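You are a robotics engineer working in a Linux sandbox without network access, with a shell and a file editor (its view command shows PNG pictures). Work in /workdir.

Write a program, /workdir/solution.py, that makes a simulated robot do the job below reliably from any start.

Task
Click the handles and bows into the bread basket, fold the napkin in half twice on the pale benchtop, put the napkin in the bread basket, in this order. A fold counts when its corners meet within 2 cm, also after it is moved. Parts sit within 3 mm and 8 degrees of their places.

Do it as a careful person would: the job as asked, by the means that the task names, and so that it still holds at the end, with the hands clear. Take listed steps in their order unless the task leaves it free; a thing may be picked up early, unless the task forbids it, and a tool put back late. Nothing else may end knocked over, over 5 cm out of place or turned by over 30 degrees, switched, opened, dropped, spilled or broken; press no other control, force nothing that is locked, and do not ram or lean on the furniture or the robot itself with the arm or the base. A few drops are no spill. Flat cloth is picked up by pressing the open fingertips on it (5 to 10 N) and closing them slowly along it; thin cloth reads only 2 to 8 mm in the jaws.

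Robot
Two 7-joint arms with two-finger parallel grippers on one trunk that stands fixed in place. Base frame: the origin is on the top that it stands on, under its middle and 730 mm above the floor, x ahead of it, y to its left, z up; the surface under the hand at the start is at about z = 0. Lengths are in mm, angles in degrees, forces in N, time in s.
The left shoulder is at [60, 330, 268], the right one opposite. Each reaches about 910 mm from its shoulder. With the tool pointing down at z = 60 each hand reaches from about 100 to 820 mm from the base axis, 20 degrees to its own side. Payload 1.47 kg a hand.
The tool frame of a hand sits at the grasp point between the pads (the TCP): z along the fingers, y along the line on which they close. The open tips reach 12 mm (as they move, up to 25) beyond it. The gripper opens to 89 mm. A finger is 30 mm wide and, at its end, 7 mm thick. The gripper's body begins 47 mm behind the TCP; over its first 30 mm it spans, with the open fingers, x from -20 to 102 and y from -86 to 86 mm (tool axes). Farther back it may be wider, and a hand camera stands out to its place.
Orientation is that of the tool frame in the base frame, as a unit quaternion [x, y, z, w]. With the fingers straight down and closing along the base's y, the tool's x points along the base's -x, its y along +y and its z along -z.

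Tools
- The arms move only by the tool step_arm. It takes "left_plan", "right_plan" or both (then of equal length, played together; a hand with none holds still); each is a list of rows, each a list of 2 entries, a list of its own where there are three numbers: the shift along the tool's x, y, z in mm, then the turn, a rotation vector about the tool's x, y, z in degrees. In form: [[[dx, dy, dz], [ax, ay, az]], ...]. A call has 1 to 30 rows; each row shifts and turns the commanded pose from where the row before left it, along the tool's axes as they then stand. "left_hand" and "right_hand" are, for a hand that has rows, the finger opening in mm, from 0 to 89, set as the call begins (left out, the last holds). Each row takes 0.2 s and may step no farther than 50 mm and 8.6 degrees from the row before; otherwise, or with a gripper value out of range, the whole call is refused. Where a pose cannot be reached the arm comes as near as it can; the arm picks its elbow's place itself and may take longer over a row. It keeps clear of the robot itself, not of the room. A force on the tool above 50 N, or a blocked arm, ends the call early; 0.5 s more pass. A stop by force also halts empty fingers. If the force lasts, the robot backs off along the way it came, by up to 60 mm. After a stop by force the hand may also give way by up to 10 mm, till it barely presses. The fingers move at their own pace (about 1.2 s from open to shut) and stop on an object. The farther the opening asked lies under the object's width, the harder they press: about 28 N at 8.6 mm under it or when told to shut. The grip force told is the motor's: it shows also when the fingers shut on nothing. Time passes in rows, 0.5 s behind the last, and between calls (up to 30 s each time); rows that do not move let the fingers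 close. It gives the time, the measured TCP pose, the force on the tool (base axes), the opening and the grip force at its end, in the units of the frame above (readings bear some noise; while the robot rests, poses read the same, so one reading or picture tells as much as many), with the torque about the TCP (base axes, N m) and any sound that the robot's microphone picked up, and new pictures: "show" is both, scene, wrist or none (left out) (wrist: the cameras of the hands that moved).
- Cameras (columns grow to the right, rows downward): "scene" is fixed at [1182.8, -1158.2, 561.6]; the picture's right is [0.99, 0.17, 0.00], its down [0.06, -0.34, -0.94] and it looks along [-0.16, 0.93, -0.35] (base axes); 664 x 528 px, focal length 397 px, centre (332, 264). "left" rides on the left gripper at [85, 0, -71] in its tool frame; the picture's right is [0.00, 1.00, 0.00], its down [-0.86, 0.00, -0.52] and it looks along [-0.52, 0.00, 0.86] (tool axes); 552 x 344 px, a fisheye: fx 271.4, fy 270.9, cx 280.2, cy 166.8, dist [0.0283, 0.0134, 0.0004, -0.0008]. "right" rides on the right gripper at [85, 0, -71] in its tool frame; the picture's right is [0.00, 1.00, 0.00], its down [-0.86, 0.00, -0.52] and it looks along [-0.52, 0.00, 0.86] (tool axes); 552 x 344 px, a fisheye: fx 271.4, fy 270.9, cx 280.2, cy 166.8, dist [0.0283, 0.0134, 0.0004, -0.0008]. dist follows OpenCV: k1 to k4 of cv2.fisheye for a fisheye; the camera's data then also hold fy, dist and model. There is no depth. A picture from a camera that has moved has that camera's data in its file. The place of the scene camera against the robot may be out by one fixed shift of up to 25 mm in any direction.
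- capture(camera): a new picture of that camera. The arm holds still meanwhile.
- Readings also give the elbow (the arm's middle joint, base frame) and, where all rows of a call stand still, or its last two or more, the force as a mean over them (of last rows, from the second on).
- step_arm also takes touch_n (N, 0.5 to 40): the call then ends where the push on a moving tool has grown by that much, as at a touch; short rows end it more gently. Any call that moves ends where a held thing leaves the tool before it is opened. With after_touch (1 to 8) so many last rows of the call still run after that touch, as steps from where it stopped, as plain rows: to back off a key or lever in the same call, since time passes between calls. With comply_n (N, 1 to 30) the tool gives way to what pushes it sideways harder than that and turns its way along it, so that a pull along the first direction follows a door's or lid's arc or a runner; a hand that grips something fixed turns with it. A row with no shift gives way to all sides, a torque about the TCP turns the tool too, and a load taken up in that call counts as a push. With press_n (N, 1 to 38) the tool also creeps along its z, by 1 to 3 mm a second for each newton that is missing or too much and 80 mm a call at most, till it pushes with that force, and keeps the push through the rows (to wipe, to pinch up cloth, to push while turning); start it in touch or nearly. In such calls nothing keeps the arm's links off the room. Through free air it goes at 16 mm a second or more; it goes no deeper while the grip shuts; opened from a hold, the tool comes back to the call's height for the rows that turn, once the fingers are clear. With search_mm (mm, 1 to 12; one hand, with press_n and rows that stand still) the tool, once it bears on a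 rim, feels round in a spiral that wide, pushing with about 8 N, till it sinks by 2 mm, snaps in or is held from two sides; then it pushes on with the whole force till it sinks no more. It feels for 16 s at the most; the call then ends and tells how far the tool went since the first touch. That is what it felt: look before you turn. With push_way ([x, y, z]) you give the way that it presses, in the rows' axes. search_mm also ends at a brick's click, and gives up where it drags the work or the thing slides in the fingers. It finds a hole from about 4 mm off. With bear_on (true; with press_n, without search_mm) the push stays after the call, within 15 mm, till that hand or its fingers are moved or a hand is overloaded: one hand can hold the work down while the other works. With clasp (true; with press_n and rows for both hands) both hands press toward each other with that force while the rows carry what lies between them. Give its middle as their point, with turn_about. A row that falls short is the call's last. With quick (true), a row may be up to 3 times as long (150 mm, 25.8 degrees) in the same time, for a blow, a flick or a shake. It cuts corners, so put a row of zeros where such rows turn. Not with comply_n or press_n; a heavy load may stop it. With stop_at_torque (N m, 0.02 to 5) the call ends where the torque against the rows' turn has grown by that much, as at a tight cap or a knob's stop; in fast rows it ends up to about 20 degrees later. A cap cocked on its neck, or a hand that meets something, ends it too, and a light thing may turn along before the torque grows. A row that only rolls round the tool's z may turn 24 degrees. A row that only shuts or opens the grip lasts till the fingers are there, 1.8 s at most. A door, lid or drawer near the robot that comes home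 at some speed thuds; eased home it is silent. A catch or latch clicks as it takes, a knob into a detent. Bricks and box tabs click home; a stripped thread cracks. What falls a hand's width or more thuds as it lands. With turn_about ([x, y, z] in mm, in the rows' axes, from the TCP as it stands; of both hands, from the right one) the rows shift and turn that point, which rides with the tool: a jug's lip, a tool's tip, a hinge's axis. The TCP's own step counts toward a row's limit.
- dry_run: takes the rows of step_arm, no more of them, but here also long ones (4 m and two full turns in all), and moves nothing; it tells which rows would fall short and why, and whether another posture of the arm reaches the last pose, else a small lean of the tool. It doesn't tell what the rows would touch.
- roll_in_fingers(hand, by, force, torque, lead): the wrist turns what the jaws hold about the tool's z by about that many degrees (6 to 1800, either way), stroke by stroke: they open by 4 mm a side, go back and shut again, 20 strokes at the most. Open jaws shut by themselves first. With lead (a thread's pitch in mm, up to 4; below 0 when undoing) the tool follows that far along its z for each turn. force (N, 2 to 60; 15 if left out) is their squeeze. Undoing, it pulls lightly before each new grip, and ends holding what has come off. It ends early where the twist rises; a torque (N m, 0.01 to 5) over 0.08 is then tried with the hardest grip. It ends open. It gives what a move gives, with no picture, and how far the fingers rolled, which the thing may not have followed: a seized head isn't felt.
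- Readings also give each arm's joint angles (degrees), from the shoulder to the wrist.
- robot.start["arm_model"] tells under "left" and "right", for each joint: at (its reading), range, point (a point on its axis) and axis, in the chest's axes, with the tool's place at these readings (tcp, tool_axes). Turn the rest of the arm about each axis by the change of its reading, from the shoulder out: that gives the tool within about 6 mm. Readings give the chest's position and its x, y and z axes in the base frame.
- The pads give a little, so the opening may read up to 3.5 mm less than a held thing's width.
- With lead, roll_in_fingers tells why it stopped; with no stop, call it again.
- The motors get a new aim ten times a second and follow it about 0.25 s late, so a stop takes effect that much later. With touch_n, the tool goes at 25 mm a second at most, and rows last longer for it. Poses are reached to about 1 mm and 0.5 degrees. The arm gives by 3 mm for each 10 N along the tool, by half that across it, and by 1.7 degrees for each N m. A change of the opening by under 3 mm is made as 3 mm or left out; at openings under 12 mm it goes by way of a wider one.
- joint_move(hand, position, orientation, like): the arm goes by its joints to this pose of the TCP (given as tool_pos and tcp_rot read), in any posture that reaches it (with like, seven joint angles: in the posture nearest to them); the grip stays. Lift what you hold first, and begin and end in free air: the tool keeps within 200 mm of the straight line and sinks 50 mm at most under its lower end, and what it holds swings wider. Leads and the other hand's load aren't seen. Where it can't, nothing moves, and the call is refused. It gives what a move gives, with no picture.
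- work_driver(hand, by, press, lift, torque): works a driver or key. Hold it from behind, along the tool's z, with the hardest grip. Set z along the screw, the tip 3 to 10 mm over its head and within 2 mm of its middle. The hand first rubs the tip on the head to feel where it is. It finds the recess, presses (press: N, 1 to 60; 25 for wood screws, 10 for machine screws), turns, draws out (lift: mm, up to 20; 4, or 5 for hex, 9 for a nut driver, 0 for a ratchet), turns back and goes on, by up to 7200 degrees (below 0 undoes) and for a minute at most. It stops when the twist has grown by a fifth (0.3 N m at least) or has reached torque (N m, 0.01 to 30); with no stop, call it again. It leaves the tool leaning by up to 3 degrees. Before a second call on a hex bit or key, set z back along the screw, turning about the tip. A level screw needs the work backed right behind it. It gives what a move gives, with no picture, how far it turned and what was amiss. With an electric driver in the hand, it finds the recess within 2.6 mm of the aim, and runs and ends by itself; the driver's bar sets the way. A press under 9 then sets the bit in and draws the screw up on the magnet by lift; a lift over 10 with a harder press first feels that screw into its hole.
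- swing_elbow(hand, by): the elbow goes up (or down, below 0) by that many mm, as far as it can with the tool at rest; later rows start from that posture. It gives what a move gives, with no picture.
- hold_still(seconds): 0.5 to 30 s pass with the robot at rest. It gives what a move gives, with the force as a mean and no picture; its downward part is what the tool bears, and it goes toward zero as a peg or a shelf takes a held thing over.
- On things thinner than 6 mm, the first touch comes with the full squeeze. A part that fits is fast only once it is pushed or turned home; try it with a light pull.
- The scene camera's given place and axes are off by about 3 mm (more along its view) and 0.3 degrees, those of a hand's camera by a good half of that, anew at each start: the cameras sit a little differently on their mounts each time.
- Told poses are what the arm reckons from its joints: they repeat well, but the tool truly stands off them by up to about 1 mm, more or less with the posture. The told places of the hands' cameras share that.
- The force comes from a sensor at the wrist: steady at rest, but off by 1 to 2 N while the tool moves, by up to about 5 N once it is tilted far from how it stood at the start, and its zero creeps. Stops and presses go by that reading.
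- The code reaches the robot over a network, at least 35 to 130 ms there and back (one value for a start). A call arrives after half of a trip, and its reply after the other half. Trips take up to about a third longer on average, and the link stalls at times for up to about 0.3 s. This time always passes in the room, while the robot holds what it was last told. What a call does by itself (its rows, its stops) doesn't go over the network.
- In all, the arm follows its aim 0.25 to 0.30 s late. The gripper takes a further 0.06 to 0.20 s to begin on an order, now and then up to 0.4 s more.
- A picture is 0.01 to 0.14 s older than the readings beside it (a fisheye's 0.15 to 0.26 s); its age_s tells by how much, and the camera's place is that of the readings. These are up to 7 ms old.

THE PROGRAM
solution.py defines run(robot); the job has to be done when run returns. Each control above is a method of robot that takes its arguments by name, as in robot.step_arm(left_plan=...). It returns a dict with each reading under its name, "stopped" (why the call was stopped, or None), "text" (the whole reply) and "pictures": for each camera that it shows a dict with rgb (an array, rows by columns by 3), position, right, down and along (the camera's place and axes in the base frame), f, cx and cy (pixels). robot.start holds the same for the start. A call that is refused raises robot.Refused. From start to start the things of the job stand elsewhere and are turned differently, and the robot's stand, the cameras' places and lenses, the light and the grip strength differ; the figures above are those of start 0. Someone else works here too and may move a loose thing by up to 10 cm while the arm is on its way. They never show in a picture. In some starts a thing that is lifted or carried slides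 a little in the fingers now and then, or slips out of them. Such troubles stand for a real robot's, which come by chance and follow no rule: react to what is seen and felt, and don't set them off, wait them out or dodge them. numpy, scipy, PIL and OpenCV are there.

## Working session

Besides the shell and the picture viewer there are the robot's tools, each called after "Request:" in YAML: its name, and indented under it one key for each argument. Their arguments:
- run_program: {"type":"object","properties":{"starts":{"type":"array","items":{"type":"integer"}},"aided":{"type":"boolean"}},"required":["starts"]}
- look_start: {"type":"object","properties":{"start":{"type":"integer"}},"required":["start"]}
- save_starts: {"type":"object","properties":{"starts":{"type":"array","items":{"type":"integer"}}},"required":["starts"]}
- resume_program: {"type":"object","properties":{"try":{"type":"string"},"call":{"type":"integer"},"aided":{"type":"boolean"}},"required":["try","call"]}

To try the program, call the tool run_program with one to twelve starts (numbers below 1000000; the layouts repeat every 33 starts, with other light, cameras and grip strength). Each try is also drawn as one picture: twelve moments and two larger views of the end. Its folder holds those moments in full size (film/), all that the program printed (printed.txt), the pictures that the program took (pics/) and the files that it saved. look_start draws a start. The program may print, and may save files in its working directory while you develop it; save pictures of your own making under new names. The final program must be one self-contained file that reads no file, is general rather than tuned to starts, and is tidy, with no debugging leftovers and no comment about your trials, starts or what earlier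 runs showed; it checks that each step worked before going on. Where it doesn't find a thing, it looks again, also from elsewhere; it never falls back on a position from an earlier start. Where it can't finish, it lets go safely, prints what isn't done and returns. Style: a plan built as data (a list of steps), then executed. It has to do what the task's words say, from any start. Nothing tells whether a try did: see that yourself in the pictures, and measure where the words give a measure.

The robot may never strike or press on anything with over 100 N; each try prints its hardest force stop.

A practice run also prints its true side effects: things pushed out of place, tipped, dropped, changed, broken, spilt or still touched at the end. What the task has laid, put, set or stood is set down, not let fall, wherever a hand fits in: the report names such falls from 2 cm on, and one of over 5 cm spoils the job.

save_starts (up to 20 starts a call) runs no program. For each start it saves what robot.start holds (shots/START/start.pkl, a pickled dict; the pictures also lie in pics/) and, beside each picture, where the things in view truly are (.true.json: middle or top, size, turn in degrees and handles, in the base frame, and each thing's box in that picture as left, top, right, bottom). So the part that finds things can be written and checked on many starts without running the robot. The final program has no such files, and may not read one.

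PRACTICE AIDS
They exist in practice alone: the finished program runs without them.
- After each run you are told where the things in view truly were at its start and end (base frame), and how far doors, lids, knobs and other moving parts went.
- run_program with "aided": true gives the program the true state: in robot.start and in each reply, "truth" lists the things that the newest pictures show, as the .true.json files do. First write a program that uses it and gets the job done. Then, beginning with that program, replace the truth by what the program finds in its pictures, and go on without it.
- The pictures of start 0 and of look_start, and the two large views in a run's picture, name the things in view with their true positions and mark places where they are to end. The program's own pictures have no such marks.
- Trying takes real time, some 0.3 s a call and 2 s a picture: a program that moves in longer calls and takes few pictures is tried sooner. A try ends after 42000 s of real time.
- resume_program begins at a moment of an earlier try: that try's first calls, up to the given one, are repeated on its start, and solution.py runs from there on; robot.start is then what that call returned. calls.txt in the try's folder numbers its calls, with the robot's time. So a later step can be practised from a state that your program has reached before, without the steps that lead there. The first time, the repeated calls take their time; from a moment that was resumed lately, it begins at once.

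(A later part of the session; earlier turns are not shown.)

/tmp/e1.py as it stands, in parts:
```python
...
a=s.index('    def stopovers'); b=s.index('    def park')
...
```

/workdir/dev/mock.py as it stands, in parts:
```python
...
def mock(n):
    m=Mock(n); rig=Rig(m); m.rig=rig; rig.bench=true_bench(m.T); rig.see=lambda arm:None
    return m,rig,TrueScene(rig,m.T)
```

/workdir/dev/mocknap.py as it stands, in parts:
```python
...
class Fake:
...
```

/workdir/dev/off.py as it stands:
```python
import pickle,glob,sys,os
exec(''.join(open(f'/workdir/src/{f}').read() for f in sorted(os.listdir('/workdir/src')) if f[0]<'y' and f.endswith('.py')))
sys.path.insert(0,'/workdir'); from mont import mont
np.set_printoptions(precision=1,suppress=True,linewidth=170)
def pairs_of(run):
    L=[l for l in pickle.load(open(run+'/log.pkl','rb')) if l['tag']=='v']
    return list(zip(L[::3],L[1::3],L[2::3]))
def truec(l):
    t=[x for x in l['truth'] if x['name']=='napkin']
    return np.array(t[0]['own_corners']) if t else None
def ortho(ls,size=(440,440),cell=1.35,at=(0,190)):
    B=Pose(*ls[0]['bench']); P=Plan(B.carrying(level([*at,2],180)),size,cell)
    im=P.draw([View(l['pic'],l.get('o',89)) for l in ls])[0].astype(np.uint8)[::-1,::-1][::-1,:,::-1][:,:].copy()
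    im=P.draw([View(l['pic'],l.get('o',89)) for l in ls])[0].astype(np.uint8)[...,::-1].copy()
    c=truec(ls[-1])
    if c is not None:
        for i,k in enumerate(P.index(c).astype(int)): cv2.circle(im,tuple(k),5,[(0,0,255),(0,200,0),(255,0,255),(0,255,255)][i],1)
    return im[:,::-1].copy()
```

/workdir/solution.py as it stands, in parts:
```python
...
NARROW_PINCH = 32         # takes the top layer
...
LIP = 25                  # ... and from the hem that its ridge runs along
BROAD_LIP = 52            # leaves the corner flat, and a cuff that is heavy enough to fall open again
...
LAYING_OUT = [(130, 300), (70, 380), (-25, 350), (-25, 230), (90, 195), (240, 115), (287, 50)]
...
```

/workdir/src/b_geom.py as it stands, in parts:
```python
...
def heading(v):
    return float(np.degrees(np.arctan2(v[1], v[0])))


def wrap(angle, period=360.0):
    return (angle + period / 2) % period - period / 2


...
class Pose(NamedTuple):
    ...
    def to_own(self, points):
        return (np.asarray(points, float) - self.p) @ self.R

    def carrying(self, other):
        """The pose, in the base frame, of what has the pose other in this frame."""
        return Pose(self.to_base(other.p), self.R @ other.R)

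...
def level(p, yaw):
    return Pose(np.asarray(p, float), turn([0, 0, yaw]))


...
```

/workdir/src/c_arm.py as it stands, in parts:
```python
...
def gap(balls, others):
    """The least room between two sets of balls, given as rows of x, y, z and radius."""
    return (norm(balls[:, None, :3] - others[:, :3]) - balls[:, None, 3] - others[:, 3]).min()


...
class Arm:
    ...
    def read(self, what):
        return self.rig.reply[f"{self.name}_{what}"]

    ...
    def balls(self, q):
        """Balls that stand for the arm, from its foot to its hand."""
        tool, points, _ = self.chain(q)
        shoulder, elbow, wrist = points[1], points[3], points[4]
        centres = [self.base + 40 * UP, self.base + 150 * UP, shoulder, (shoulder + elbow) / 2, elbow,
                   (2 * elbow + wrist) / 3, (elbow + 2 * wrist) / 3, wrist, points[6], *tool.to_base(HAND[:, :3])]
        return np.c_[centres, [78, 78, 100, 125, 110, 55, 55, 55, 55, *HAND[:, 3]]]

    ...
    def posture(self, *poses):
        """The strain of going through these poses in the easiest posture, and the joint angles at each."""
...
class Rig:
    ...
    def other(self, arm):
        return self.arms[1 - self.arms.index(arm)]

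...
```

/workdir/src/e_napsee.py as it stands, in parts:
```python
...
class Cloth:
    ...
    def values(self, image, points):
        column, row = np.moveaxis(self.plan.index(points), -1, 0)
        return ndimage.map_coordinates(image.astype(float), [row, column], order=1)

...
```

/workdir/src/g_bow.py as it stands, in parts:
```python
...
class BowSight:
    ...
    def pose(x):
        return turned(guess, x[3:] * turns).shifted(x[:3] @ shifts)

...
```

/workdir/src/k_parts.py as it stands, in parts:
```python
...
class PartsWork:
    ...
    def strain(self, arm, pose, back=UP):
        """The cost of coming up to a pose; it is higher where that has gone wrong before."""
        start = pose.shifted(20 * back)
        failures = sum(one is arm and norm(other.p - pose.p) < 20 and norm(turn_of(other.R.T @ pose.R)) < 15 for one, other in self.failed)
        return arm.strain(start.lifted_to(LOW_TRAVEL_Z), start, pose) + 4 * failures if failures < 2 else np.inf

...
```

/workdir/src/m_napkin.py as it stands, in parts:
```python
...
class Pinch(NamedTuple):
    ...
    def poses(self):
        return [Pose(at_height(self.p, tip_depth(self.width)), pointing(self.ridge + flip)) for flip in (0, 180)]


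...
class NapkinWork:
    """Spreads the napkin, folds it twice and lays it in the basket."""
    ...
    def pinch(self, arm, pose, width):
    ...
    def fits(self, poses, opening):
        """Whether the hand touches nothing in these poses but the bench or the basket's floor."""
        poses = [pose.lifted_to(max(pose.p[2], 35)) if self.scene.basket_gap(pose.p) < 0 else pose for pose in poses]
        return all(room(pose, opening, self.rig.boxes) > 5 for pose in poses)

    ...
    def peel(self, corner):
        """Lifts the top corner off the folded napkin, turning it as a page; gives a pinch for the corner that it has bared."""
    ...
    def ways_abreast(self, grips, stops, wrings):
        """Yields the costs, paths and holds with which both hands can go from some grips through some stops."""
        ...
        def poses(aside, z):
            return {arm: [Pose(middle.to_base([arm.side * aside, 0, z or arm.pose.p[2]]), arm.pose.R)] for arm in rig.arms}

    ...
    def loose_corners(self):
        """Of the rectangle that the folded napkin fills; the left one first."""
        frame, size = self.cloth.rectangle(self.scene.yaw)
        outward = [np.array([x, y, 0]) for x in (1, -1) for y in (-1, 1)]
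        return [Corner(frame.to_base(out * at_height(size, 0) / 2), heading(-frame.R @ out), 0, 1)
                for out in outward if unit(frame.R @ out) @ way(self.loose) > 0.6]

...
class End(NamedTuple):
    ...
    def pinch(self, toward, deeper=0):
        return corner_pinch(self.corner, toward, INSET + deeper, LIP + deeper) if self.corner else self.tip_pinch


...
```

```bash
cd /workdir && cat src/c_arm.py
```

```text
# ---------------------------------------------------------------- arms

STILL = [[0, 0, 0], [0, 0, 0]]
WIDE = 89                 # the full opening
EMPTY = 0.6               # jaws that read less hold nothing
WRIST = 247               # from the TCP back to the wrist's last bend
TRAVEL_Z = 190            # height of the TCP above which nothing on the bench is in the way
LOW_TRAVEL_Z = 150        # the same where the arm can't get that high
BENCH_DEPTH = 800
WALL_GAP = 90             # what joints keep from the wall behind the bench
CLUTTER = 560, 360        # the depth from which, and the height up to which, they keep off what stands along that wall
SIGHT = 18                # how far the middle of a hand's clear view leans from the fingers' way
PARK_YAW = {"left": -15, "right": 200}      # from the bench's length
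DETOURS = [(0, 0), (25, 0), (-25, 0), (0, -20), (50, 0), (-50, 0)]      # of the first two joints, where the straight way isn't free
POST = np.array([[0, 0, 30, 55], [0, 0, 100, 55]] + [[-0.27 * z, 0, 100 + z, 45] for z in range(75, 500, 75)])
HAND = np.array([[0, 0, -110, 42], [0, 45, -65, 25], [0, -45, -65, 25], [78, 0, -80, 38], [0, 0, 0, 25]])


def between(*poses):
    """The poses with others put in between, so that no step is long."""
    steps = [poses[0]]
    for a, b in zip(poses, poses[1:]):
        spin = turn_of(a.R.T @ b.R)
        count = int(max(norm(b.p - a.p) / 130, norm(spin) / 50)) + 1
        steps += [Pose(a.p + (b.p - a.p) * i / count, a.R @ turn(spin * i / count)) for i in range(1, count)] + [b]
    return steps


def gap(balls, others):
    """The least room between two sets of balls, given as rows of x, y, z and radius."""
    return (norm(balls[:, None, :3] - others[:, :3]) - balls[:, None, 3] - others[:, 3]).min()


def cylinder(radius, *heights):
    return np.array([radius * way(angle) + z * UP for angle in range(0, 360, 30) for z in heights])


def in_a_row(*shifts):
    return [(shift, 0) for shift in shifts]


def tip_depth(opening):
    """How far the fingertips reach beyond the TCP."""
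    return float(np.interp(opening, [0, 15, 30, 45, 55, 70, 89], [24.6, 25.4, 25, 23.7, 22.1, 18.9, 12.6]))


@functools.cache
def hand_points(opening):
    """Points on the hand's outside in the tool frame, from the fingertips back to the wrist."""
    half, tip = opening / 2, tip_depth(opening)
    edge = [(15, half, tip), (15, half + 7.5, tip), (15, half + 7.5, tip - 8), (15, half + 8, tip - 16), (15, half + 9, tip - 26),
            (15, half + 12, tip - 37), (15, half + 19, tip - 46), (15, half + 28, tip - 58),
            (20, 56 + opening / 3, -47), (20, 25, -47), (20, 56 + opening / 3, -80)]
    fingers = [(x * a, y * b, z) for x, y, z in edge for a in (-1, -0.5, 0, 0.5, 1) for b in (-1, 1)]
    camera = [(x, y, z) for x in (45, 60, 75, 90, 102) for y in (-22, 0, 22) for z in (-47, -90)]
    return np.vstack([fingers, camera, cylinder(42, -100, -125, -150, -175, -200)])


class Box(NamedTuple):
    pose: Pose
    half: tuple

    def distance(self, points):
        beyond = np.abs(self.pose.to_own(points)) - self.half
        return norm(np.maximum(beyond, 0)) + np.minimum(beyond.max(-1), 0)


def room(pose, opening, boxes):
    """How far the hand keeps from some boxes."""
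    points = pose.to_base(hand_points(opening))
    return min((box.distance(points).min() for box in boxes if apart(box.pose.p, pose.p) < 400), default=np.inf)


class Arm:
    """The readings and the kinematics of one arm."""

    def __init__(self, rig, name, model, chest):
        self.rig, self.name, self.side = rig, name, 1 if name == "left" else -1
        self.parked = self.stays = False      # stays: it holds something where it is while the other arm works
        self.hang = 0                         # how far what it holds reaches below the fingertips
        self.mount = level([0, 0, 0], 0)      # where its camera truly sits, in the camera's told frame
        self.rest, self.limits = np.radians(model["at"]), np.radians(model["range"])
        self.points, self.axes = chest.to_base(model["point"]), unit(model["axis"]) @ chest.R.T
        self.tool = chest.carrying(Pose(model["tcp"], Rotation.from_matrix(np.transpose(model["tool_axes"])).as_matrix()))
        self.base, self.sense = at_height(self.points[0], 0), np.sign(self.axes[0, 2])

    def read(self, what):
        return self.rig.reply[f"{self.name}_{what}"]

    @property
    def pose(self):
        return Pose(np.array(self.read("tool_pos")), Rotation.from_quat(self.read("tcp_rot")).as_matrix())

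    @property
    def opening(self):
        return self.read("opening")

    @property
    def joints(self):
        return np.radians(self.read("joint angles"))

    @property
    def force(self):
        return np.array(self.rig.reply.get(f"{self.name}_mean force") or self.read("ft_force"))

    def chain(self, q):
        """The tool's pose and the joints' points and axes at these joint angles (radians)."""
        R, t, points, axes = np.eye(3), np.zeros(3), np.empty((7, 3)), np.empty((7, 3))
        for i, vector in enumerate(self.axes * (q - self.rest)[:, None]):
            points[i], axes[i] = R @ self.points[i] + t, R @ self.axes[i]
            R = R @ cv2.Rodrigues(vector)[0]
            t = points[i] - R @ self.points[i]
        return Pose(t, R).carrying(self.tool), points, axes

    def balls(self, q):
        """Balls that stand for the arm, from its foot to its hand."""
        tool, points, _ = self.chain(q)
        shoulder, elbow, wrist = points[1], points[3], points[4]
        centres = [self.base + 40 * UP, self.base + 150 * UP, shoulder, (shoulder + elbow) / 2, elbow,
                   (2 * elbow + wrist) / 3, (elbow + 2 * wrist) / 3, wrist, points[6], *tool.to_base(HAND[:, :3])]
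        return np.c_[centres, [78, 78, 100, 125, 110, 55, 55, 55, 55, *HAND[:, 3]]]

    def solve(self, pose, q):
        """The joint angles that lead from q to a pose; None where it is out of reach that way."""
        low, high = self.limits[:, 0] + 0.1, self.limits[:, 1] - 0.1
        low[3] = 0.72
        for _ in range(20):
            tool, points, axes = self.chain(q)
            error = np.r_[pose.p - tool.p, 200 * cv2.Rodrigues(pose.R @ tool.R.T)[0].ravel()]
            if np.abs(error).max() < 1:
                return q
            ease = np.array([1, 1, 0.3, 1, 1, 1, 1])
            for _ in range(2):
                J = np.vstack([np.cross(axes, tool.p - points).T, 200 * axes.T]) * ease
                step = ease * (J.T @ np.linalg.solve(J @ J.T + 100 * np.eye(6), error))
                ease = ease * ~((q <= low) & (step < 0) | (q >= high) & (step > 0))
            q = np.clip(q + step / max(1, np.abs(step).max() / 0.6), low, high)
        return None

    def seeds(self, pose):
        """Rough postures for a pose, elbow up: the wrist as usual and, close by, turned over."""
        wrist = pose.p - WRIST * pose.R[:, 2] - self.base
        roll = heading(wrist) - heading(pose.R[:, 1]) - 90
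        yield np.radians([self.sense * heading(wrist), 5, 0, 105, 0, 65, self.sense * wrap(roll)])
        for side in (1, -1) if norm(wrist[:2]) < 300 else ():
            yield np.radians([self.sense * heading(wrist), -20, 0, 150, 160 * side, -50,
                              self.sense * wrap(roll + 180) + 15 * side])

    def posture(self, *poses):
        """The strain of going through these poses in the easiest posture, and the joint angles at each."""
        best = np.inf, None
        for q in self.seeds(poses[0]):
            path, stops, least = [], [], 50
            for pose in between(*poses):
                q = self.solve(pose, q)
                least = min(least, -np.inf if q is None else self.rig.leeway(self, q))
                if least < 0:
                    break
                path.append(q)
                stops += [q] * any(pose is given for given in poses)
            else:
                _, lift, swivel, elbow, twist, wrist, roll = np.degrees(path).T
                strain = ((np.minimum(0, lift + 45) / 15) ** 2 + (swivel / 50) ** 2 + ((elbow - 100) / 52) ** 4 + (twist / 100) ** 2
                          + (np.maximum(0, 35 - abs(wrist)) / 15) ** 2 + (roll / 135) ** 4).max() + ((50 - least) / 13) ** 2
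                strain += self.rig.flip_cost * (wrist[0] < 0)
                if strain < best[0]:
                    best = strain, stops
        return best

    def strain(self, *poses):
        return self.posture(*poses)[0]

    def above(self, *poses):
        """The pose in free air from which the hand comes down to these poses."""
        overs = [poses[0].lifted_to(max(poses[0].p[2], z)) for z in (TRAVEL_Z + self.hang, TRAVEL_Z, LOW_TRAVEL_Z)]
        return next((over for over in overs if np.isfinite(self.strain(over, *poses))), overs[-1])

    def easiest(self, p, yaw):
        """The pose at a place with the tips leant outward or inward as far as eases the arm."""
        across = np.cross(unit(at_height(p, 0) - self.base), UP)
        poses = {lean: Pose(p, turn(lean * across) @ pointing(yaw)) for lean in (0, 14, 28, 42, -14, -28)}
        return poses[min(poses, key=lambda lean: self.strain(poses[lean]) + (lean / 25) ** 2)]


class Rig:
    """Moves the two arms and keeps the newest readings."""

    def __init__(self, robot):
        self.robot, self.reply, self.bench = robot, robot.start, None
        self.boxes, self.snapped = [], False      # what stands on the bench; whether a click has been heard
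        self.looks, self.vain_looks = [], []      # the targets and headings of this try's looks, and of those of failed tries
        self.flip_cost = 0                        # of turning a wrist over, which takes room from the other hand
        self.losses = []                          # the places under the hands when things left them, the latest first
        chest = Pose(np.array(robot.start["chest position"]), np.transpose(robot.start["chest axes"]))
        self.arms = [Arm(self, name, robot.start["arm_model"][name], chest) for name in ("left", "right")]

    def other(self, arm):
        return self.arms[1 - self.arms.index(arm)]

    def call(self, control, **args):
        try:
            self.reply = getattr(self.robot, control)(**args)
        except self.robot.Refused as refusal:
            raise Setback(f"{control} was refused: {refusal}") from None
        self.snapped |= "heard: snap" in self.reply["text"]
        if "left the tool" in str(self.reply["stopped"]):
            self.losses[:0] = [at_height(arm.pose.p, 0) for arm in self.arms if not arm.parked]
        return self.reply

    def clearance(self, arm, q):
        """How far a posture keeps from the other arm as that stands."""
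        other = self.other(arm)
        return gap(arm.balls(q)[2:], other.balls(other.joints)[2:])

    def leeway(self, arm, q):
        """How far a posture keeps from the other arm's foot; below zero also where it would touch anything else."""
        balls = arm.balls(q)
        _, depth, z = self.bench.to_own(balls[4:, :3]).T
        if depth.max() > BENCH_DEPTH - WALL_GAP or ((depth > CLUTTER[0]) & (z < CLUTTER[1])).any():
            return -1
        low = balls[4:9][balls[4:9, 2] - balls[4:9, 3] < 110]
        if len(low) and min([(low[:, 2] - low[:, 3]).min()] + [(box.distance(low[:, :3]) - low[:, 3]).min() for box in self.boxes]) < 15:
            return -1
        other = self.other(arm)
        if other.stays and self.clearance(arm, q) < 10:
            return -1
        if gap(balls[4:], POST) < 0 or gap(balls[7:], balls[:3]) < -10:
            return -1
        return gap(balls[4:], balls[:3] + np.r_[other.base - arm.base, 0])

    def strain(self, paths):
        """The strain of taking one arm or both along their poses, in step."""
        total, shapes = 0, []
        for arm, poses in paths.items():
            strain, stops = arm.posture(*poses)
            if stops is None:
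                return np.inf
            total += strain
            shapes.append([arm.balls(q) for q in stops])
        least = min(map(gap, *shapes)) if len(shapes) == 2 else np.inf
        return total + (max(0, 25 - least) / 15) ** 2 if least > -5 else np.inf

    def rows(self, paths, stride, swing):
        """The rows that take each arm along its poses, all arms in step."""
        plans = {arm: [] for arm in paths}
        now = {arm: arm.pose for arm in paths}
        for goals in zip(*paths.values()):
            legs = {arm: (goal.p - now[arm].p, turn_of(now[arm].R.T @ goal.R)) for arm, goal in zip(paths, goals)}
            count = max(int(max(norm(shift) / stride, norm(spin) / swing)) + 1 for shift, spin in legs.values())
            for (arm, (shift, spin)), goal in zip(legs.items(), goals):
                for i in range(count):
                    own = shift @ now[arm].R @ turn(spin * i / count)
                    plans[arm].append([(own / count).tolist(), (spin / count).tolist()])
                now[arm] = goal
        return plans

    def play(self, plans, opening=None, **options):
        """Runs rows; tells why they were stopped, if they were."""
        for first in range(0, max(map(len, plans.values())), 30):
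            args = {f"{arm.name}_plan": rows[first:first + 30] for arm, rows in plans.items()}
            if opening is not None:
                args.update({f"{arm.name}_hand": float(opening) for arm in plans})
            for arm in plans:
                arm.parked = False
            if self.call("step_arm", **args, **options)["stopped"]:
                break
        return self.reply["stopped"]

    def glide_all(self, paths, stride=35, swing=8, **options):
        plans = self.rows(paths, stride, swing)
        return self.play({arm: rows + [STILL] for arm, rows in plans.items()}, **options)

    def glide(self, arm, *poses, **options):
        return self.glide_all({arm: poses}, **options)

    def reach(self, arm, *poses, **options):
        """Glides through free air and makes sure that the tool arrives."""
        stopped = self.glide(arm, *poses, **options)
        if not stopped and norm(arm.pose.p - poses[-1].p) > 1.2:
            stopped = self.glide(arm, poses[-1])
        if stopped or norm(arm.pose.p - poses[-1].p) > 5:
            raise Setback(f"the {arm.name} hand did not get to its place: {stopped or 'out of reach'}")

    def wait(self, arm, rows=1, **options):
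        return self.play({arm: [STILL] * rows}, **options)

    def can_glide(self, paths):
        plans = self.rows(paths, 4000, 360)
        text = self.robot.dry_run(**{f"{arm.name}_plan": rows for arm, rows in plans.items()})["text"]
        return "fall short" not in text

    def rise(self, arm):
        """Takes the hand straight up, clear of all that stands on the bench."""
        if arm.pose.p[2] < LOW_TRAVEL_Z - 5:
            self.glide(arm, arm.above(arm.pose))

    def swing_to(self, arm, pose, *onward):
        """Goes by the joints to a pose in free air, in a posture that suits the onward poses too."""
        stops = arm.posture(pose, *onward)[1]
        if stops is None or self.clearance(arm, stops[0]) < min(-10, self.clearance(arm, arm.joints)):
            raise Setback(f"the {arm.name} hand can't reach {pose.p.round()}")
        self.rise(arm)
        arm.parked = False
        if arm.opening > EMPTY and arm.read("gripper_force") > 5:
            self.swing_in(arm, stops[0])
        for _ in range(6):
            if self.swing(arm, pose, stops[0]) or not any(self.swing(arm, arm.chain(q)[0], q) for q in self.stopovers(arm, stops[0])):
                break
        if norm(arm.pose.p - pose.p) > 10:
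            raise Setback(f"the {arm.name} arm finds no way to {pose.p.round()}")

    def swing(self, arm, pose, q):
        """One move by the joints; tells whether the way was free and the robot took it on."""
        if min(self.clearance(arm, step) for step in np.linspace(arm.joints, q, 12)[1:]) < min(-10, self.clearance(arm, arm.joints)):
            return False
        try:
            self.call("joint_move", hand=arm.name, position=pose.p.tolist(),
                      orientation=Rotation.from_matrix(pose.R).as_quat().tolist(), like=np.degrees(q).tolist())
        except Setback:
            return False
        if self.reply["stopped"]:
            raise Setback(f"the {arm.name} arm was held up: {self.reply['stopped']}")
        return True

    def swing_in(self, arm, goal):
        """Goes part of the way to a goal inside the arc that leads there, so that nothing is carried along the bench's edge."""
        q = min(np.linspace(arm.joints, goal, 9)[2:-2], key=lambda q: self.bench.to_own(arm.chain(q)[0].p)[1])
        tool = arm.chain(q)[0]
        for short in np.array([220, 180, 140]) - self.bench.to_own(tool.p)[1]:
            pose = tool.shifted(short * self.bench.R[:, 1])
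            stop = arm.solve(pose, q) if short > 40 and apart(tool.p, arm.pose.p) > 60 else None
            if stop is not None and self.leeway(arm, stop) > 20 and self.swing(arm, pose, stop):
                return

    def stopovers(self, arm, goal):
        """Yields postures, safe to go to, on the way to a goal; first those from which the rest of the way is free too."""
        start = arm.joints
        least = min(0, self.clearance(arm, start), self.clearance(arm, goal) - 1)

        def free(a, b):
            return np.abs(b - a).max() > 0.2 and all(self.leeway(arm, q) > 0 and arm.chain(q)[0].p[2] > LOW_TRAVEL_Z - 10
                                                     and self.clearance(arm, q) > least for q in np.linspace(a, b, 9)[1:])

        partway = [start + share * (goal - start) * np.isin(range(7), joints)
                   for joints, share in itertools.product(([5], [4, 6], [0, 1, 2, 3], range(7)), (1, 0.5))]
        aside = [q + np.radians(np.pad(detour, (0, 5))) for detour in DETOURS for q in partway]
        yield from (q for q in aside if free(start, q) and free(q, goal))
        yield from (q for q in partway if free(start, q))

    def park(self, arm):
        """Swings the arm out along the bench, away from the work."""
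        if not arm.parked and not arm.stays:
            yaw = heading(self.bench.R[:, 0]) + PARK_YAW[arm.name]
            pose = Pose(arm.base + 590 * way(yaw) + 280 * UP, pointing(yaw + 180))
            try:
                self.swing_to(arm, pose)
            except Setback:
                self.draw_apart()
                self.swing_to(arm, pose)
            arm.parked = True

    def draw_apart(self):
        """Glides each free hand a little way up and off the other arm."""
        for arm in self.arms:
            poses = [arm.pose.shifted(130 * way(yaw) + 50 * UP) for yaw in range(0, 360, 45)]
            ends = [(pose, arm.solve(pose, arm.joints)) for pose in poses if not arm.stays and not arm.parked]
            for _, pose in cheapest((-self.clearance(arm, q), pose) for pose, q in ends if q is not None and self.leeway(arm, q) > 0)[:1]:
                self.rise(arm)
                self.glide(arm, pose.lifted_to(max(pose.p[2], arm.pose.p[2])))

    def travel(self, arm, *poses):
        """Brings the hand over the first of some poses, at a height where it touches nothing."""
        self.park(self.other(arm))
        self.swing_to(arm, arm.above(*poses), *poses)

    def try_travel(self, arm, *poses, onward=()):
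        """Travels, if the arm can and then also gets through the poses; tells whether it did."""
        try:
            self.park(self.other(arm))
            stays, self.other(arm).stays = self.other(arm).stays, False
            try:
                self.swing_to(arm, arm.above(*poses), *poses, *onward)
            finally:
                self.other(arm).stays = stays
        except Setback:
            return False
        return self.can_glide({arm: poses})

    def begin_try(self, again):
        """After a setback, things are looked at from other sides than before."""
        self.looks, self.vain_looks = [], (self.vain_looks + self.looks) * again

    def see(self, arm):
        return View(self.robot.capture(camera=arm.name)["pictures"][arm.name], arm.opening, arm.mount)

    def look(self, target, distance, shifts=((0, 0),), arms=None, yaws=range(0, 360, 30)):
        """Views of a target from the easiest pose, with the camera shifted sideways and ahead by each of some amounts."""
        options = []
        for arm, yaw, slant in itertools.product(arms or self.arms, yaws, (0, 15, 30, 45)):
            R = pointing(yaw, slant - SIGHT)
            eye = target + distance * (np.cos(np.radians(slant)) * UP - np.sin(np.radians(slant)) * way(yaw))
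            poses = [Pose(eye - R @ CAMERA.p + aside * R[:, 1] + ahead * way(yaw), R) for aside, ahead in shifts]
            if min(room(pose, 0, self.boxes) for pose in poses) < 20:
                continue
            moving = 0.3 * (arm.parked and not self.other(arm).parked) + norm(turn_of(arm.pose.R.T @ R)) / 600
            stale = sum(apart(p, target) < 40 and abs(wrap(yaw - tried)) < 50 for p, tried in self.vain_looks)
            options.append((arm.strain(*poses) + (slant / 22) ** 2 + moving + 3 * stale, arm, yaw, poses))
        for _, arm, yaw, poses in cheapest(options)[:6]:
            with contextlib.suppress(Setback):
                self.travel(arm, *poses)
                self.looks.append((target, yaw))
                views = []
                for pose in poses:
                    self.reach(arm, pose, opening=0)
                    views.append(self.see(arm))
                return views
        raise Setback(f"no hand can look at {target.round()}")
```

```bash
cd /workdir && cat dev/mocknap.py && cat dev/g5.py dev/g6.py dev/nlog.py
```

```text
import sys,time
exec(open('/workdir/dev/mock.py').read())
class Fake:
    def __init__(s,pose,size): s.pose,s.size=pose,np.array(size,float); s.middle=pose.p; s.cover=s.size.prod()/NAPKIN**2
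    def rectangle(s,yaw):
        k=round(wrap(yaw-heading(s.pose.R[:,0]))/90); return level(s.pose.p,heading(s.pose.R[:,0])+90*k),(s.size[::-1] if k%2 else s.size)
    def halfway(s,p,yaw): q=s.pose.to_own(p); return s.pose.to_base([0,q[1],0])
    def centre_line_end(s,a,b): return a.p+22*unit(b.p-a.p)+153*s.pose.R[:,1]
    def pinch_near(s,p): return Pinch(p,heading(s.pose.R[:,0]))
def stage(name,f,m):
    t=time.process_time(); t0=m.s['t']
    try: f(); r='ok'
    except Setback as e: r='SETBACK '+str(e)
    print(f'  {name} {r} c{time.process_time()-t:.0f} s{m.s["t"]-t0:.0f}',end='')
for n in map(int,sys.argv[1:]):
    m,rig,scene=mock(n); B=rig.bench; N=NapkinWork(scene); rig.flip_cost=6; print('layout',n,end='')
    tp=N.take_pair; N.take_pair=lambda *a,**k:(h:=tp(*a,**k),print(' [hold',round(h.span),list(h.facings.values()),end=']'))[0]
    sq=B.carrying(level([0,160,0],0)); N.cloth=Fake(sq,(306,306))
    N.hem=tuple(Corner(sq.to_base([x,-153,0]),scene.yaw+a,0,1) for x,a in((153,135),(-153,45)))
    stage('hem',lambda:N.hang_by_hem(N.hem),m)
    stage('fold1',N.fold_once,m)
    strip=N.cloth=Fake(B.carrying(level([8,98,0],0)),(316,160))
    stage('unfold1',lambda:N.unfold(N.loose_corners()),m)
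    sa=N.stand_across; N.stand_across=lambda *a:(r:=sa(*a),print(' [front',r[0].name,list(r[2].facings.values()),'%.1f'%rig.strain(r[1]),end=']'))[0]
    tries=iter((0,1)); N.has_both_layers=lambda f:next(tries); N.check_strip=lambda:None
    stage('fold2',N.fold_again,m); loose=N.loose; print(' loose',round(wrap(loose-scene.yaw)),end='')
    N.cloth=Fake(B.carrying(level([0,98,0],0)),(160,160))
    stage('unfold2',lambda:N.unfold(N.loose_corners()),m)
    N.look=lambda *a:None; N.loose=loose
    stage('basket',N.put_in_basket,m); print([a.name for a in rig.arms if not a.parked],end='')
    N.cloth=Fake(scene.basket,(160,160))
    stage('dangle',lambda:(N.dangle([]),N.put_down()),m); print()
@logged
def run(robot):
    global N_
    rig=Rig(robot); sc=Scene(rig); W=PartsWork(sc); N=N_=NapkinWork(sc); napkin_log(N); TAG[0]='survey'; sc.survey(); TAG[0]='v'
    sc.filled=list(SEATS); sc.racked=[]; sc.mark(); limit(rig,820)
    v=int(round(abs(robot.start['left_tool_pos'][0])*10))%3==0; print('lead' if v else 'both',ints(rig.bench.to_own([a.base for a in rig.arms])))
    if v: lead(N)
    plan=make_plan(sc,W,N)[6:]; plan=plan[:1]+[lenient(s) for s in plan[1:]]
    while not execute(rig,plan) and rig.reply['t']<600: print('AGAIN')
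@logged
def run(robot):
    global N_
    rig=Rig(robot); sc=Scene(rig); W=PartsWork(sc); N=N_=NapkinWork(sc); napkin_log(N); plan=make_plan(sc,W,N); LIMIT[0]=900
    try: execute(rig,plan[:6]); report(sc)
    except TimeoutError: print('PARTS TIMEOUT'); W.let_go()
    print('NAPKIN'); TAG[0]='v'; LIMIT[0]=rig.reply['t']+NAPTIME
    print('LEFT',[s.goal for s in execute(rig,plan[6:])])
NAPTIME=1100
def gaps(c):
    d=norm(c[:,None]-c); return d[np.triu_indices(4,1)].round().astype(int).tolist()
def wrapm(obj,name,after=None,before=None):
    f=getattr(obj,name)
    def g(*a,**k):
        if before: before(*a,**k)
        r=f(*a,**k)
        if after: after(r,*a,**k)
        return r
    setattr(obj,name,g)
def ints(x): return str(np.round(x).astype(int).tolist()).replace(' ','')
def napkin_log(N):
    rig=N.rig; G=globals()
    def tru():
        try: c=tc(rig); return f"t{rig.reply['t']:.0f} n{len(LOG)} "+ints(rig.bench.to_own(c))+' d'+ints(gaps(c))
        except IndexError: return 'not in truth'
    wrapm(N,'look',lambda r,*a: print('  NAP',tru(),'area %.2f'%(N.cloth.area/NAPKIN**2),'rect',ints(N.cloth.rectangle(N.scene.yaw)[1])))
    ag=G['agreeing']
    def lag(*a):
        cs=ag(*a); print('   seen',[(which(rig,c.p),round(float(c.score),2)) for c in cs],(h:=front_hem(N.cloth,cs,N.scene.yaw)) and (round(apart(h[0].p,h[1].p)),bool(is_neat(h)),bool(flat_behind(N.cloth,h)))); return cs
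    G['agreeing']=lag
    wrapm(N,'gather',lambda r,g,w,to=0: print('   pinch',w,[(a.name[0],which(rig,p.p),ints(rig.bench.to_own(p.p)[:2]),a.opening) for a,p in g.items()]))
    wrapm(N,'take_pair',lambda h,*k,**kw: print('   pair span %.0f'%h.span,list(h.facings.values()),[a.opening for a in rig.arms]))
    wrapm(N,'hang',lambda *k: print('   hung span %.0f'%apart(N.left.pose.p,N.right.pose.p),[a.opening for a in rig.arms],'t%.0f'%rig.reply['t']))
    for nm in('draw_out','draw_aside','dangle','hang_by_hem','hang_by_pair','hang_on','put_down'): wrapm(N,nm,lambda *k,nm=nm: print('   ==',nm))
    wrapm(N,'let_go',None,lambda arms,*k,**kw: print('   let go',[(a.name[0],a.opening,round(tilt(-a.pose.R[:,2]))) for a in arms]))
    def snap(tag,arm):
        rig.see(arm); print('   '+tag,tru())
    def lay(paths,pause):
        N.carry({arm: path[:pause] for arm, path in paths.items()}, stride=15)
        rig.play({arm: [STILL] * 3 for arm in paths}); snap('hanging',list(paths)[0])
        N.carry({arm: path[pause:] for arm, path in paths.items()}, stride=15); snap('landed',list(paths)[0])
        N.let_go(list(paths))
    N.lay=lay
class TimeUp(Exception): pass
def limit(rig,t):
    call=rig.call
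    def c(control,**a):
        if rig.reply['t']>t: raise TimeUp()
        return call(control,**a)
    rig.call=c
def lead(N):
    def both(grips):
        rig=N.rig; A,B=sorted(grips,key=lambda a:rig.bench.to_own(grips[a].p)[1])
        N.gather(grips,40,to=14)
        rig.play({B:[STILL]*4},press_n=7); rig.wait(B,1,opening=0,press_n=7); rig.glide(B,grips[B].lifted_to(44),stride=8)
        N.gather({A:grips[A]},44); print('   lead',B.opening)
    N.pinch_both_layers=both
def lenient(step):
    def check():
        try: step.check()
        except Setback as e:
            print('  check:',e)
            if 'measures' in str(e) and step.goal.endswith('half') and max(N_.cloth.rectangle(N_.scene.yaw)[1]-[340,195])>0: raise
    return step._replace(check=check)
```

```bash
cd /workdir && cat dev/mock.py
```

```text
exec(open('/workdir/dev/off.py').read()); exec(open('/workdir/dev/dbg.py').read()); exec(open('/workdir/dev/ts.py').read())
import json,copy
class Mock:
    class Refused(Exception): pass
    def __init__(self,n):
        self.start=pickle.load(open(f'/workdir/shots/{n}/start.pkl','rb'))
        self.T=[];
        for f in sorted(glob.glob(f'/workdir/shots/{n}/**/*.true.json',recursive=True)):
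            for t in json.load(open(f))['things']:
                if not any(t['name']==o['name'] and t.get('centre',t.get('top'))==o.get('centre',o.get('top')) for o in self.T): self.T.append(t)
        self.s={k:v for k,v in self.start.items() if k!='pictures'}; self.rig=None; self.grip=2.0; self.calls=0
    def setq(self,arm,q):
        P=arm.chain(q)[0]; self.s[arm.name+'_joint angles']=np.degrees(q).tolist()
    def setp(self,arm,P):
        self.s[arm.name+'_tool_pos']=P.p.tolist(); self.s[arm.name+'_tcp_rot']=Rotation.from_matrix(P.R).as_quat().tolist()
    def out(self): self.s['stopped']=None; self.s['text']=''; self.calls+=1; return dict(self.s)
    def step_arm(self,**a):
        if a.get('touch_n') and 'left_plan' in a and 'right_plan' in a:
            n=max(0,int((283-apart(*[x.pose.p for x in self.rig.arms]))/10)); a={**a,'left_plan':a['left_plan'][:min(n,2)],'right_plan':a['right_plan'][:min(n,2)]}
        for arm in self.rig.arms:
            P=arm.pose; q=arm.joints
            for sh,sp in a.get(arm.name+'_plan',[]):
                P=Pose(P.to_base(sh),P.R@turn(sp)); q2=arm.solve(P,q)
                if q2 is None: print('   MOCK unreachable',arm.name,self.rig.bench.to_own(P.p).round())
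                else: q=q2
            self.setp(arm,P); self.setq(arm,q)
            if arm.name+'_hand' in a: self.s[arm.name+'_opening']=max(a[arm.name+'_hand'],self.grip)
        self.s['t']+=0.5+0.2*max(len(a.get(n+'_plan',[])) for n in('left','right'))
        return self.out()
    def joint_move(self,hand,position,orientation,like):
        arm=[a for a in self.rig.arms if a.name==hand][0]
        self.setp(arm,Pose(np.array(position),Rotation.from_quat(orientation).as_matrix())); self.setq(arm,np.radians(like)); self.s['t']+=2.5; return self.out()
    def dry_run(self,**a): return {'text':''}
    def hold_still(self,**a): return self.out()
def mock(n):
    m=Mock(n); rig=Rig(m); m.rig=rig; rig.bench=true_bench(m.T); rig.see=lambda arm:None
    return m,rig,TrueScene(rig,m.T)
```

```bash
cd /workdir && cat > /tmp/peel.py <<'EOF'
import sys
src=open('/workdir/dev/mocknap.py').read().split("for n in map")[0]
exec(src)
for n in map(int,sys.argv[1:]):
  for front in (1,-1):
    m,rig,scene=mock(n); B=rig.bench; N=NapkinWork(scene); rig.flip_cost=6; print('layout',n,'front',front)
    N.loose=scene.yaw-90+45*front
    N.cloth=Fake(B.carrying(level([0,98,0],0)),(160,160))
    c=N.loose_corners(); print('  corner',B.to_own(c[0].p).round(),len(c))
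    try: pinch=N.peel(c[0])
    except Setback as e: print('  peel',e); continue
    k=N.keeper; o=rig.other(k); print('  keeper',k.name,B.to_own(k.pose.p).round(),'facing',round(wrap(heading(-k.pose.R[:,0])-scene.yaw)),'pinch',B.to_own(pinch.p).round(),round(wrap(pinch.ridge-scene.yaw)),np.degrees(k.joints).round())
    stops=[(depth - (BROAD_LIP - LIP) * (depth > 200), z) for depth, z in LAYING_OUT]
    k.stays=False
    grips={o:pinch.poses(),k:[k.pose]}
    print('  other ok',[(N.fits([p],NARROW_PINCH),round(o.strain(p),1)) for p in grips[o]],'keeper',N.fits([k.pose],NARROW_PINCH),k.strain(k.pose))
    for cost,paths,hold in N.ways_abreast(grips,stops,(0,90,-90)):
        print('   ',cost,list(hold.facings.values()),round(hold.span),[round(gap(*[a.balls(a.posture(*paths[a])[1][i]) for a in rig.arms])) for i in range(len(paths[o]))])
EOF
python3 /tmp/peel.py 0 4 14 17 18 20
```

```text
layout 0 front 1
  corner [80. 18.  0.] 1
  keeper right [-42. 150.  70.] facing 142 pinch [61. 70.  0.] -180 [ 25.  16.   4. 126.  -2.  39. -67.]
  other ok [(True, np.float64(2.5)), (True, np.float64(0.0))] keeper True 0.12402072715545949
    inf [0, 180] 130 [-35, -28, -27, -51, 28, 31, 28, 28, 28, 28]
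    inf [0, 90] 130 [-35, -28, -27, -48, 75, 77, 75, 75, 75, 75]
    inf [90, 180] 130 [-35, -28, -27, -48, 75, 77, 75, 75, 75, 74]
    inf [90, 90] 130 [-35, -28, -27, -25, 120, 122, 120, 120, 120, 121]
layout 0 front -1
  corner [-80.  18.   0.] 1
  keeper left [ 42. 150.  70.] facing -142 pinch [-61.  70.   0.] 0 [  40.   22.    5.  117.   -3.   42. -139.]
  other ok [(True, np.float64(0.1)), (True, np.float64(0.4))] keeper True 1.2147158733387071
    inf [-180, 0] 130 [-13, 17, 20, 28, 150, 154, 150, 149, 137, 132]
    inf [-180, 180] 130 [-13, 7, 8, -12, 102, 105, 102, 102, 105, 108]
    inf [-90, 0] 130 [-13, 17, 20, 13, 150, 153, 150, 149, 142, 132]
    inf [-90, 180] 130 [-13, 7, 8, -48, 75, 77, 75, 75, 75, 74]
layout 4 front 1
  corner [80. 18.  0.] 1
  keeper right [-42. 150.  70.] facing 142 pinch [61. 70.  0.] -180 [ 23.   3.   3. 143.  -0.  34. -27.]
  other ok [(True, np.float64(0.9)), (True, np.float64(0.0))] keeper True 0.4985077985827887
    inf [-180, 180] 130 [-35, -20, -20, -19, 102, 102, 102, 102, 102, 108]
    inf [-180, 90] 130 [-35, -20, -20, 13, 150, 150, 150, 150, 150, 151]
    inf [0, 180] 130 [-35, -28, -28, -51, 28, 28, 28, 28, 28, 28]
    inf [0, 90] 130 [-35, -28, -28, -48, 75, 75, 75, 75, 75, 75]
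layout 4 front -1
  corner [-80.  18.   0.] 1
  keeper left [ 42. 150.  70.] facing 38 pinch [-61.  70.   0.] 0 [ 44.  26.   5. 110.  -3.  44.  -1.]
  other ok [(True, np.float64(0.6)), (True, np.float64(0.3))] keeper True 0.0015530814725992536
    inf [0, 180] 130 [-35, -28, -28, -51, 28, 28, 28, 28, 28, 28]
    inf [0, 0] 130 [-35, -20, -20, -20, 102, 102, 102, 102, 102, 102]
    inf [90, 180] 130 [-35, -28, -28, -48, 75, 75, 75, 75, 75, 74]
    inf [90, 0] 130 [-35, -20, -20, 13, 150, 150, 150, 150, 150, 146]
layout 14 front 1
  corner [80. 18.  0.] 1
  keeper right [-42. 150.  70.] facing 142 pinch [61. 70.  0.] -180 [ 18. -22.  -4. 168.  -3.  34. -35.]
  other ok [(True, np.float64(1.3)), (True, np.float64(0.0))] keeper True 3.0297089924521483
    inf [0, 180] 130 [-35, -28, -28, -51, 28, 28, 28, 28, 32, 41]
    inf [0, 90] 130 [-35, -28, -28, -48, 75, 75, 75, 75, 77, 84]
    inf [-180, 180] 130 [-35, -19, -20, -19, 102, 102, 102, 102, 105, 119]
    inf [-180, 90] 130 [-35, -19, -20, 13, 150, 151, 150, 150, 153, 133]
layout 14 front -1
  corner [-80.  18.   0.] 1
  keeper left [ 42. 150.  70.] facing -142 pinch [-61.  70.   0.] 0 [  58.   30.    5.  103.   -4.   47. -167.]
  other ok [(True, np.float64(2.2)), (True, np.float64(2.1))] keeper True 2.460404178116064
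    11.80068981600438 [-90, 0] 130 [15, 21, 20, 13, 150, 151, 150, 150, 140, 133]
    inf [-90, 180] 130 [12, 8, 8, -49, 74, 76, 75, 75, 77, 84]
layout 17 front 1
  corner [80. 18.  0.] 1
  peel no hand can take the napkin where it lies
layout 17 front -1
  corner [-80.  18.   0.] 1
  keeper left [ 42. 150.  70.] facing 38 pinch [-61.  70.   0.] 0 [ 12. -12.  -2. 160.  -1.  32. -41.]
  other ok [(True, np.float64(1.2)), (True, np.float64(0.0))] keeper True 1.782287547802022
    inf [0, 180] 130 [-35, -28, -28, -51, 28, 31, 28, 28, 28, 32]
    inf [0, 0] 130 [-35, -19, -20, -19, 102, 105, 102, 102, 102, 105]
    inf [90, 180] 130 [-35, -28, -28, -48, 75, 77, 75, 75, 75, 76]
    inf [90, 0] 130 [-35, -19, -20, 13, 150, 153, 150, 150, 150, 145]
layout 18 front 1
  corner [80. 18.  0.] 1
  keeper right [-42. 150.  70.] facing 142 pinch [61. 70.  0.] -180 [ 21.  -9.  -0. 156.  -0.  32. -31.]
  other ok [(True, np.float64(1.1)), (True, np.float64(0.0))] keeper True 1.4403966345129788
    inf [-180, 180] 130 [-35, -19, -20, -19, 102, 102, 102, 102, 102, 111]
    inf [-180, 90] 130 [-35, -19, -20, 13, 150, 151, 150, 150, 150, 155]
    inf [0, 180] 130 [-35, -28, -28, -51, 28, 29, 28, 28, 28, 32]
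    inf [0, 90] 130 [-35, -28, -28, -48, 75, 75, 75, 75, 75, 77]
layout 18 front -1
  corner [-80.  18.   0.] 1
  keeper left [ 42. 150.  70.] facing 38 pinch [-61.  70.   0.] 0 [ 51.  27.   5. 108.  -3.  45.   6.]
  other ok [(True, np.float64(1.2)), (True, np.float64(1.0))] keeper True 0.000553358245554839
    inf [0, 180] 130 [-35, -28, -28, -51, 28, 29, 28, 28, 28, 32]
    inf [0, 0] 130 [-35, -20, -20, -20, 102, 103, 102, 102, 102, 105]
    inf [90, 180] 130 [-35, -28, -28, -48, 75, 75, 75, 75, 75, 77]
    inf [90, 0] 130 [-35, -20, -20, 13, 150, 151, 150, 150, 150, 148]
layout 20 front 1
  corner [80. 18.  0.] 1
  keeper right [-42. 150.  70.] facing 142 pinch [61. 70.  0.] -180 [ 33.  -0.   2. 147.  -0.  33. -17.]
  other ok [(True, np.float64(0.9)), (True, np.float64(0.0))] keeper True 0.6944053880867727
    inf [0, 180] 130 [-35, -28, -28, -50, 28, 28, 28, 28, 28, 32]
    inf [0, 90] 130 [-35, -28, -28, -48, 75, 75, 75, 75, 75, 77]
    inf [-180, 180] 130 [-35, -20, -20, -19, 102, 102, 102, 102, 102, 111]
    inf [-180, 90] 130 [-35, -20, -20, 13, 150, 150, 150, 150, 150, 155]
layout 20 front -1
  corner [-80.  18.   0.] 1
  keeper left [ 42. 150.  70.] facing 38 pinch [-61.  70.   0.] 0 [ 44.  15.   5. 127.  -2.  38.  -1.]
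  other ok [(True, np.float64(1.0)), (True, np.float64(0.5))] keeper True 0.07451207892289427
    inf [0, 180] 130 [-35, -28, -28, -50, 28, 28, 28, 28, 28, 32]
    inf [0, 0] 130 [-35, -20, -20, -20, 102, 102, 102, 102, 102, 105]
    inf [90, 180] 130 [-35, -28, -28, -48, 75, 75, 75, 75, 75, 77]
    inf [90, 0] 130 [-35, -20, -20, 13, 150, 150, 150, 150, 150, 148]
```

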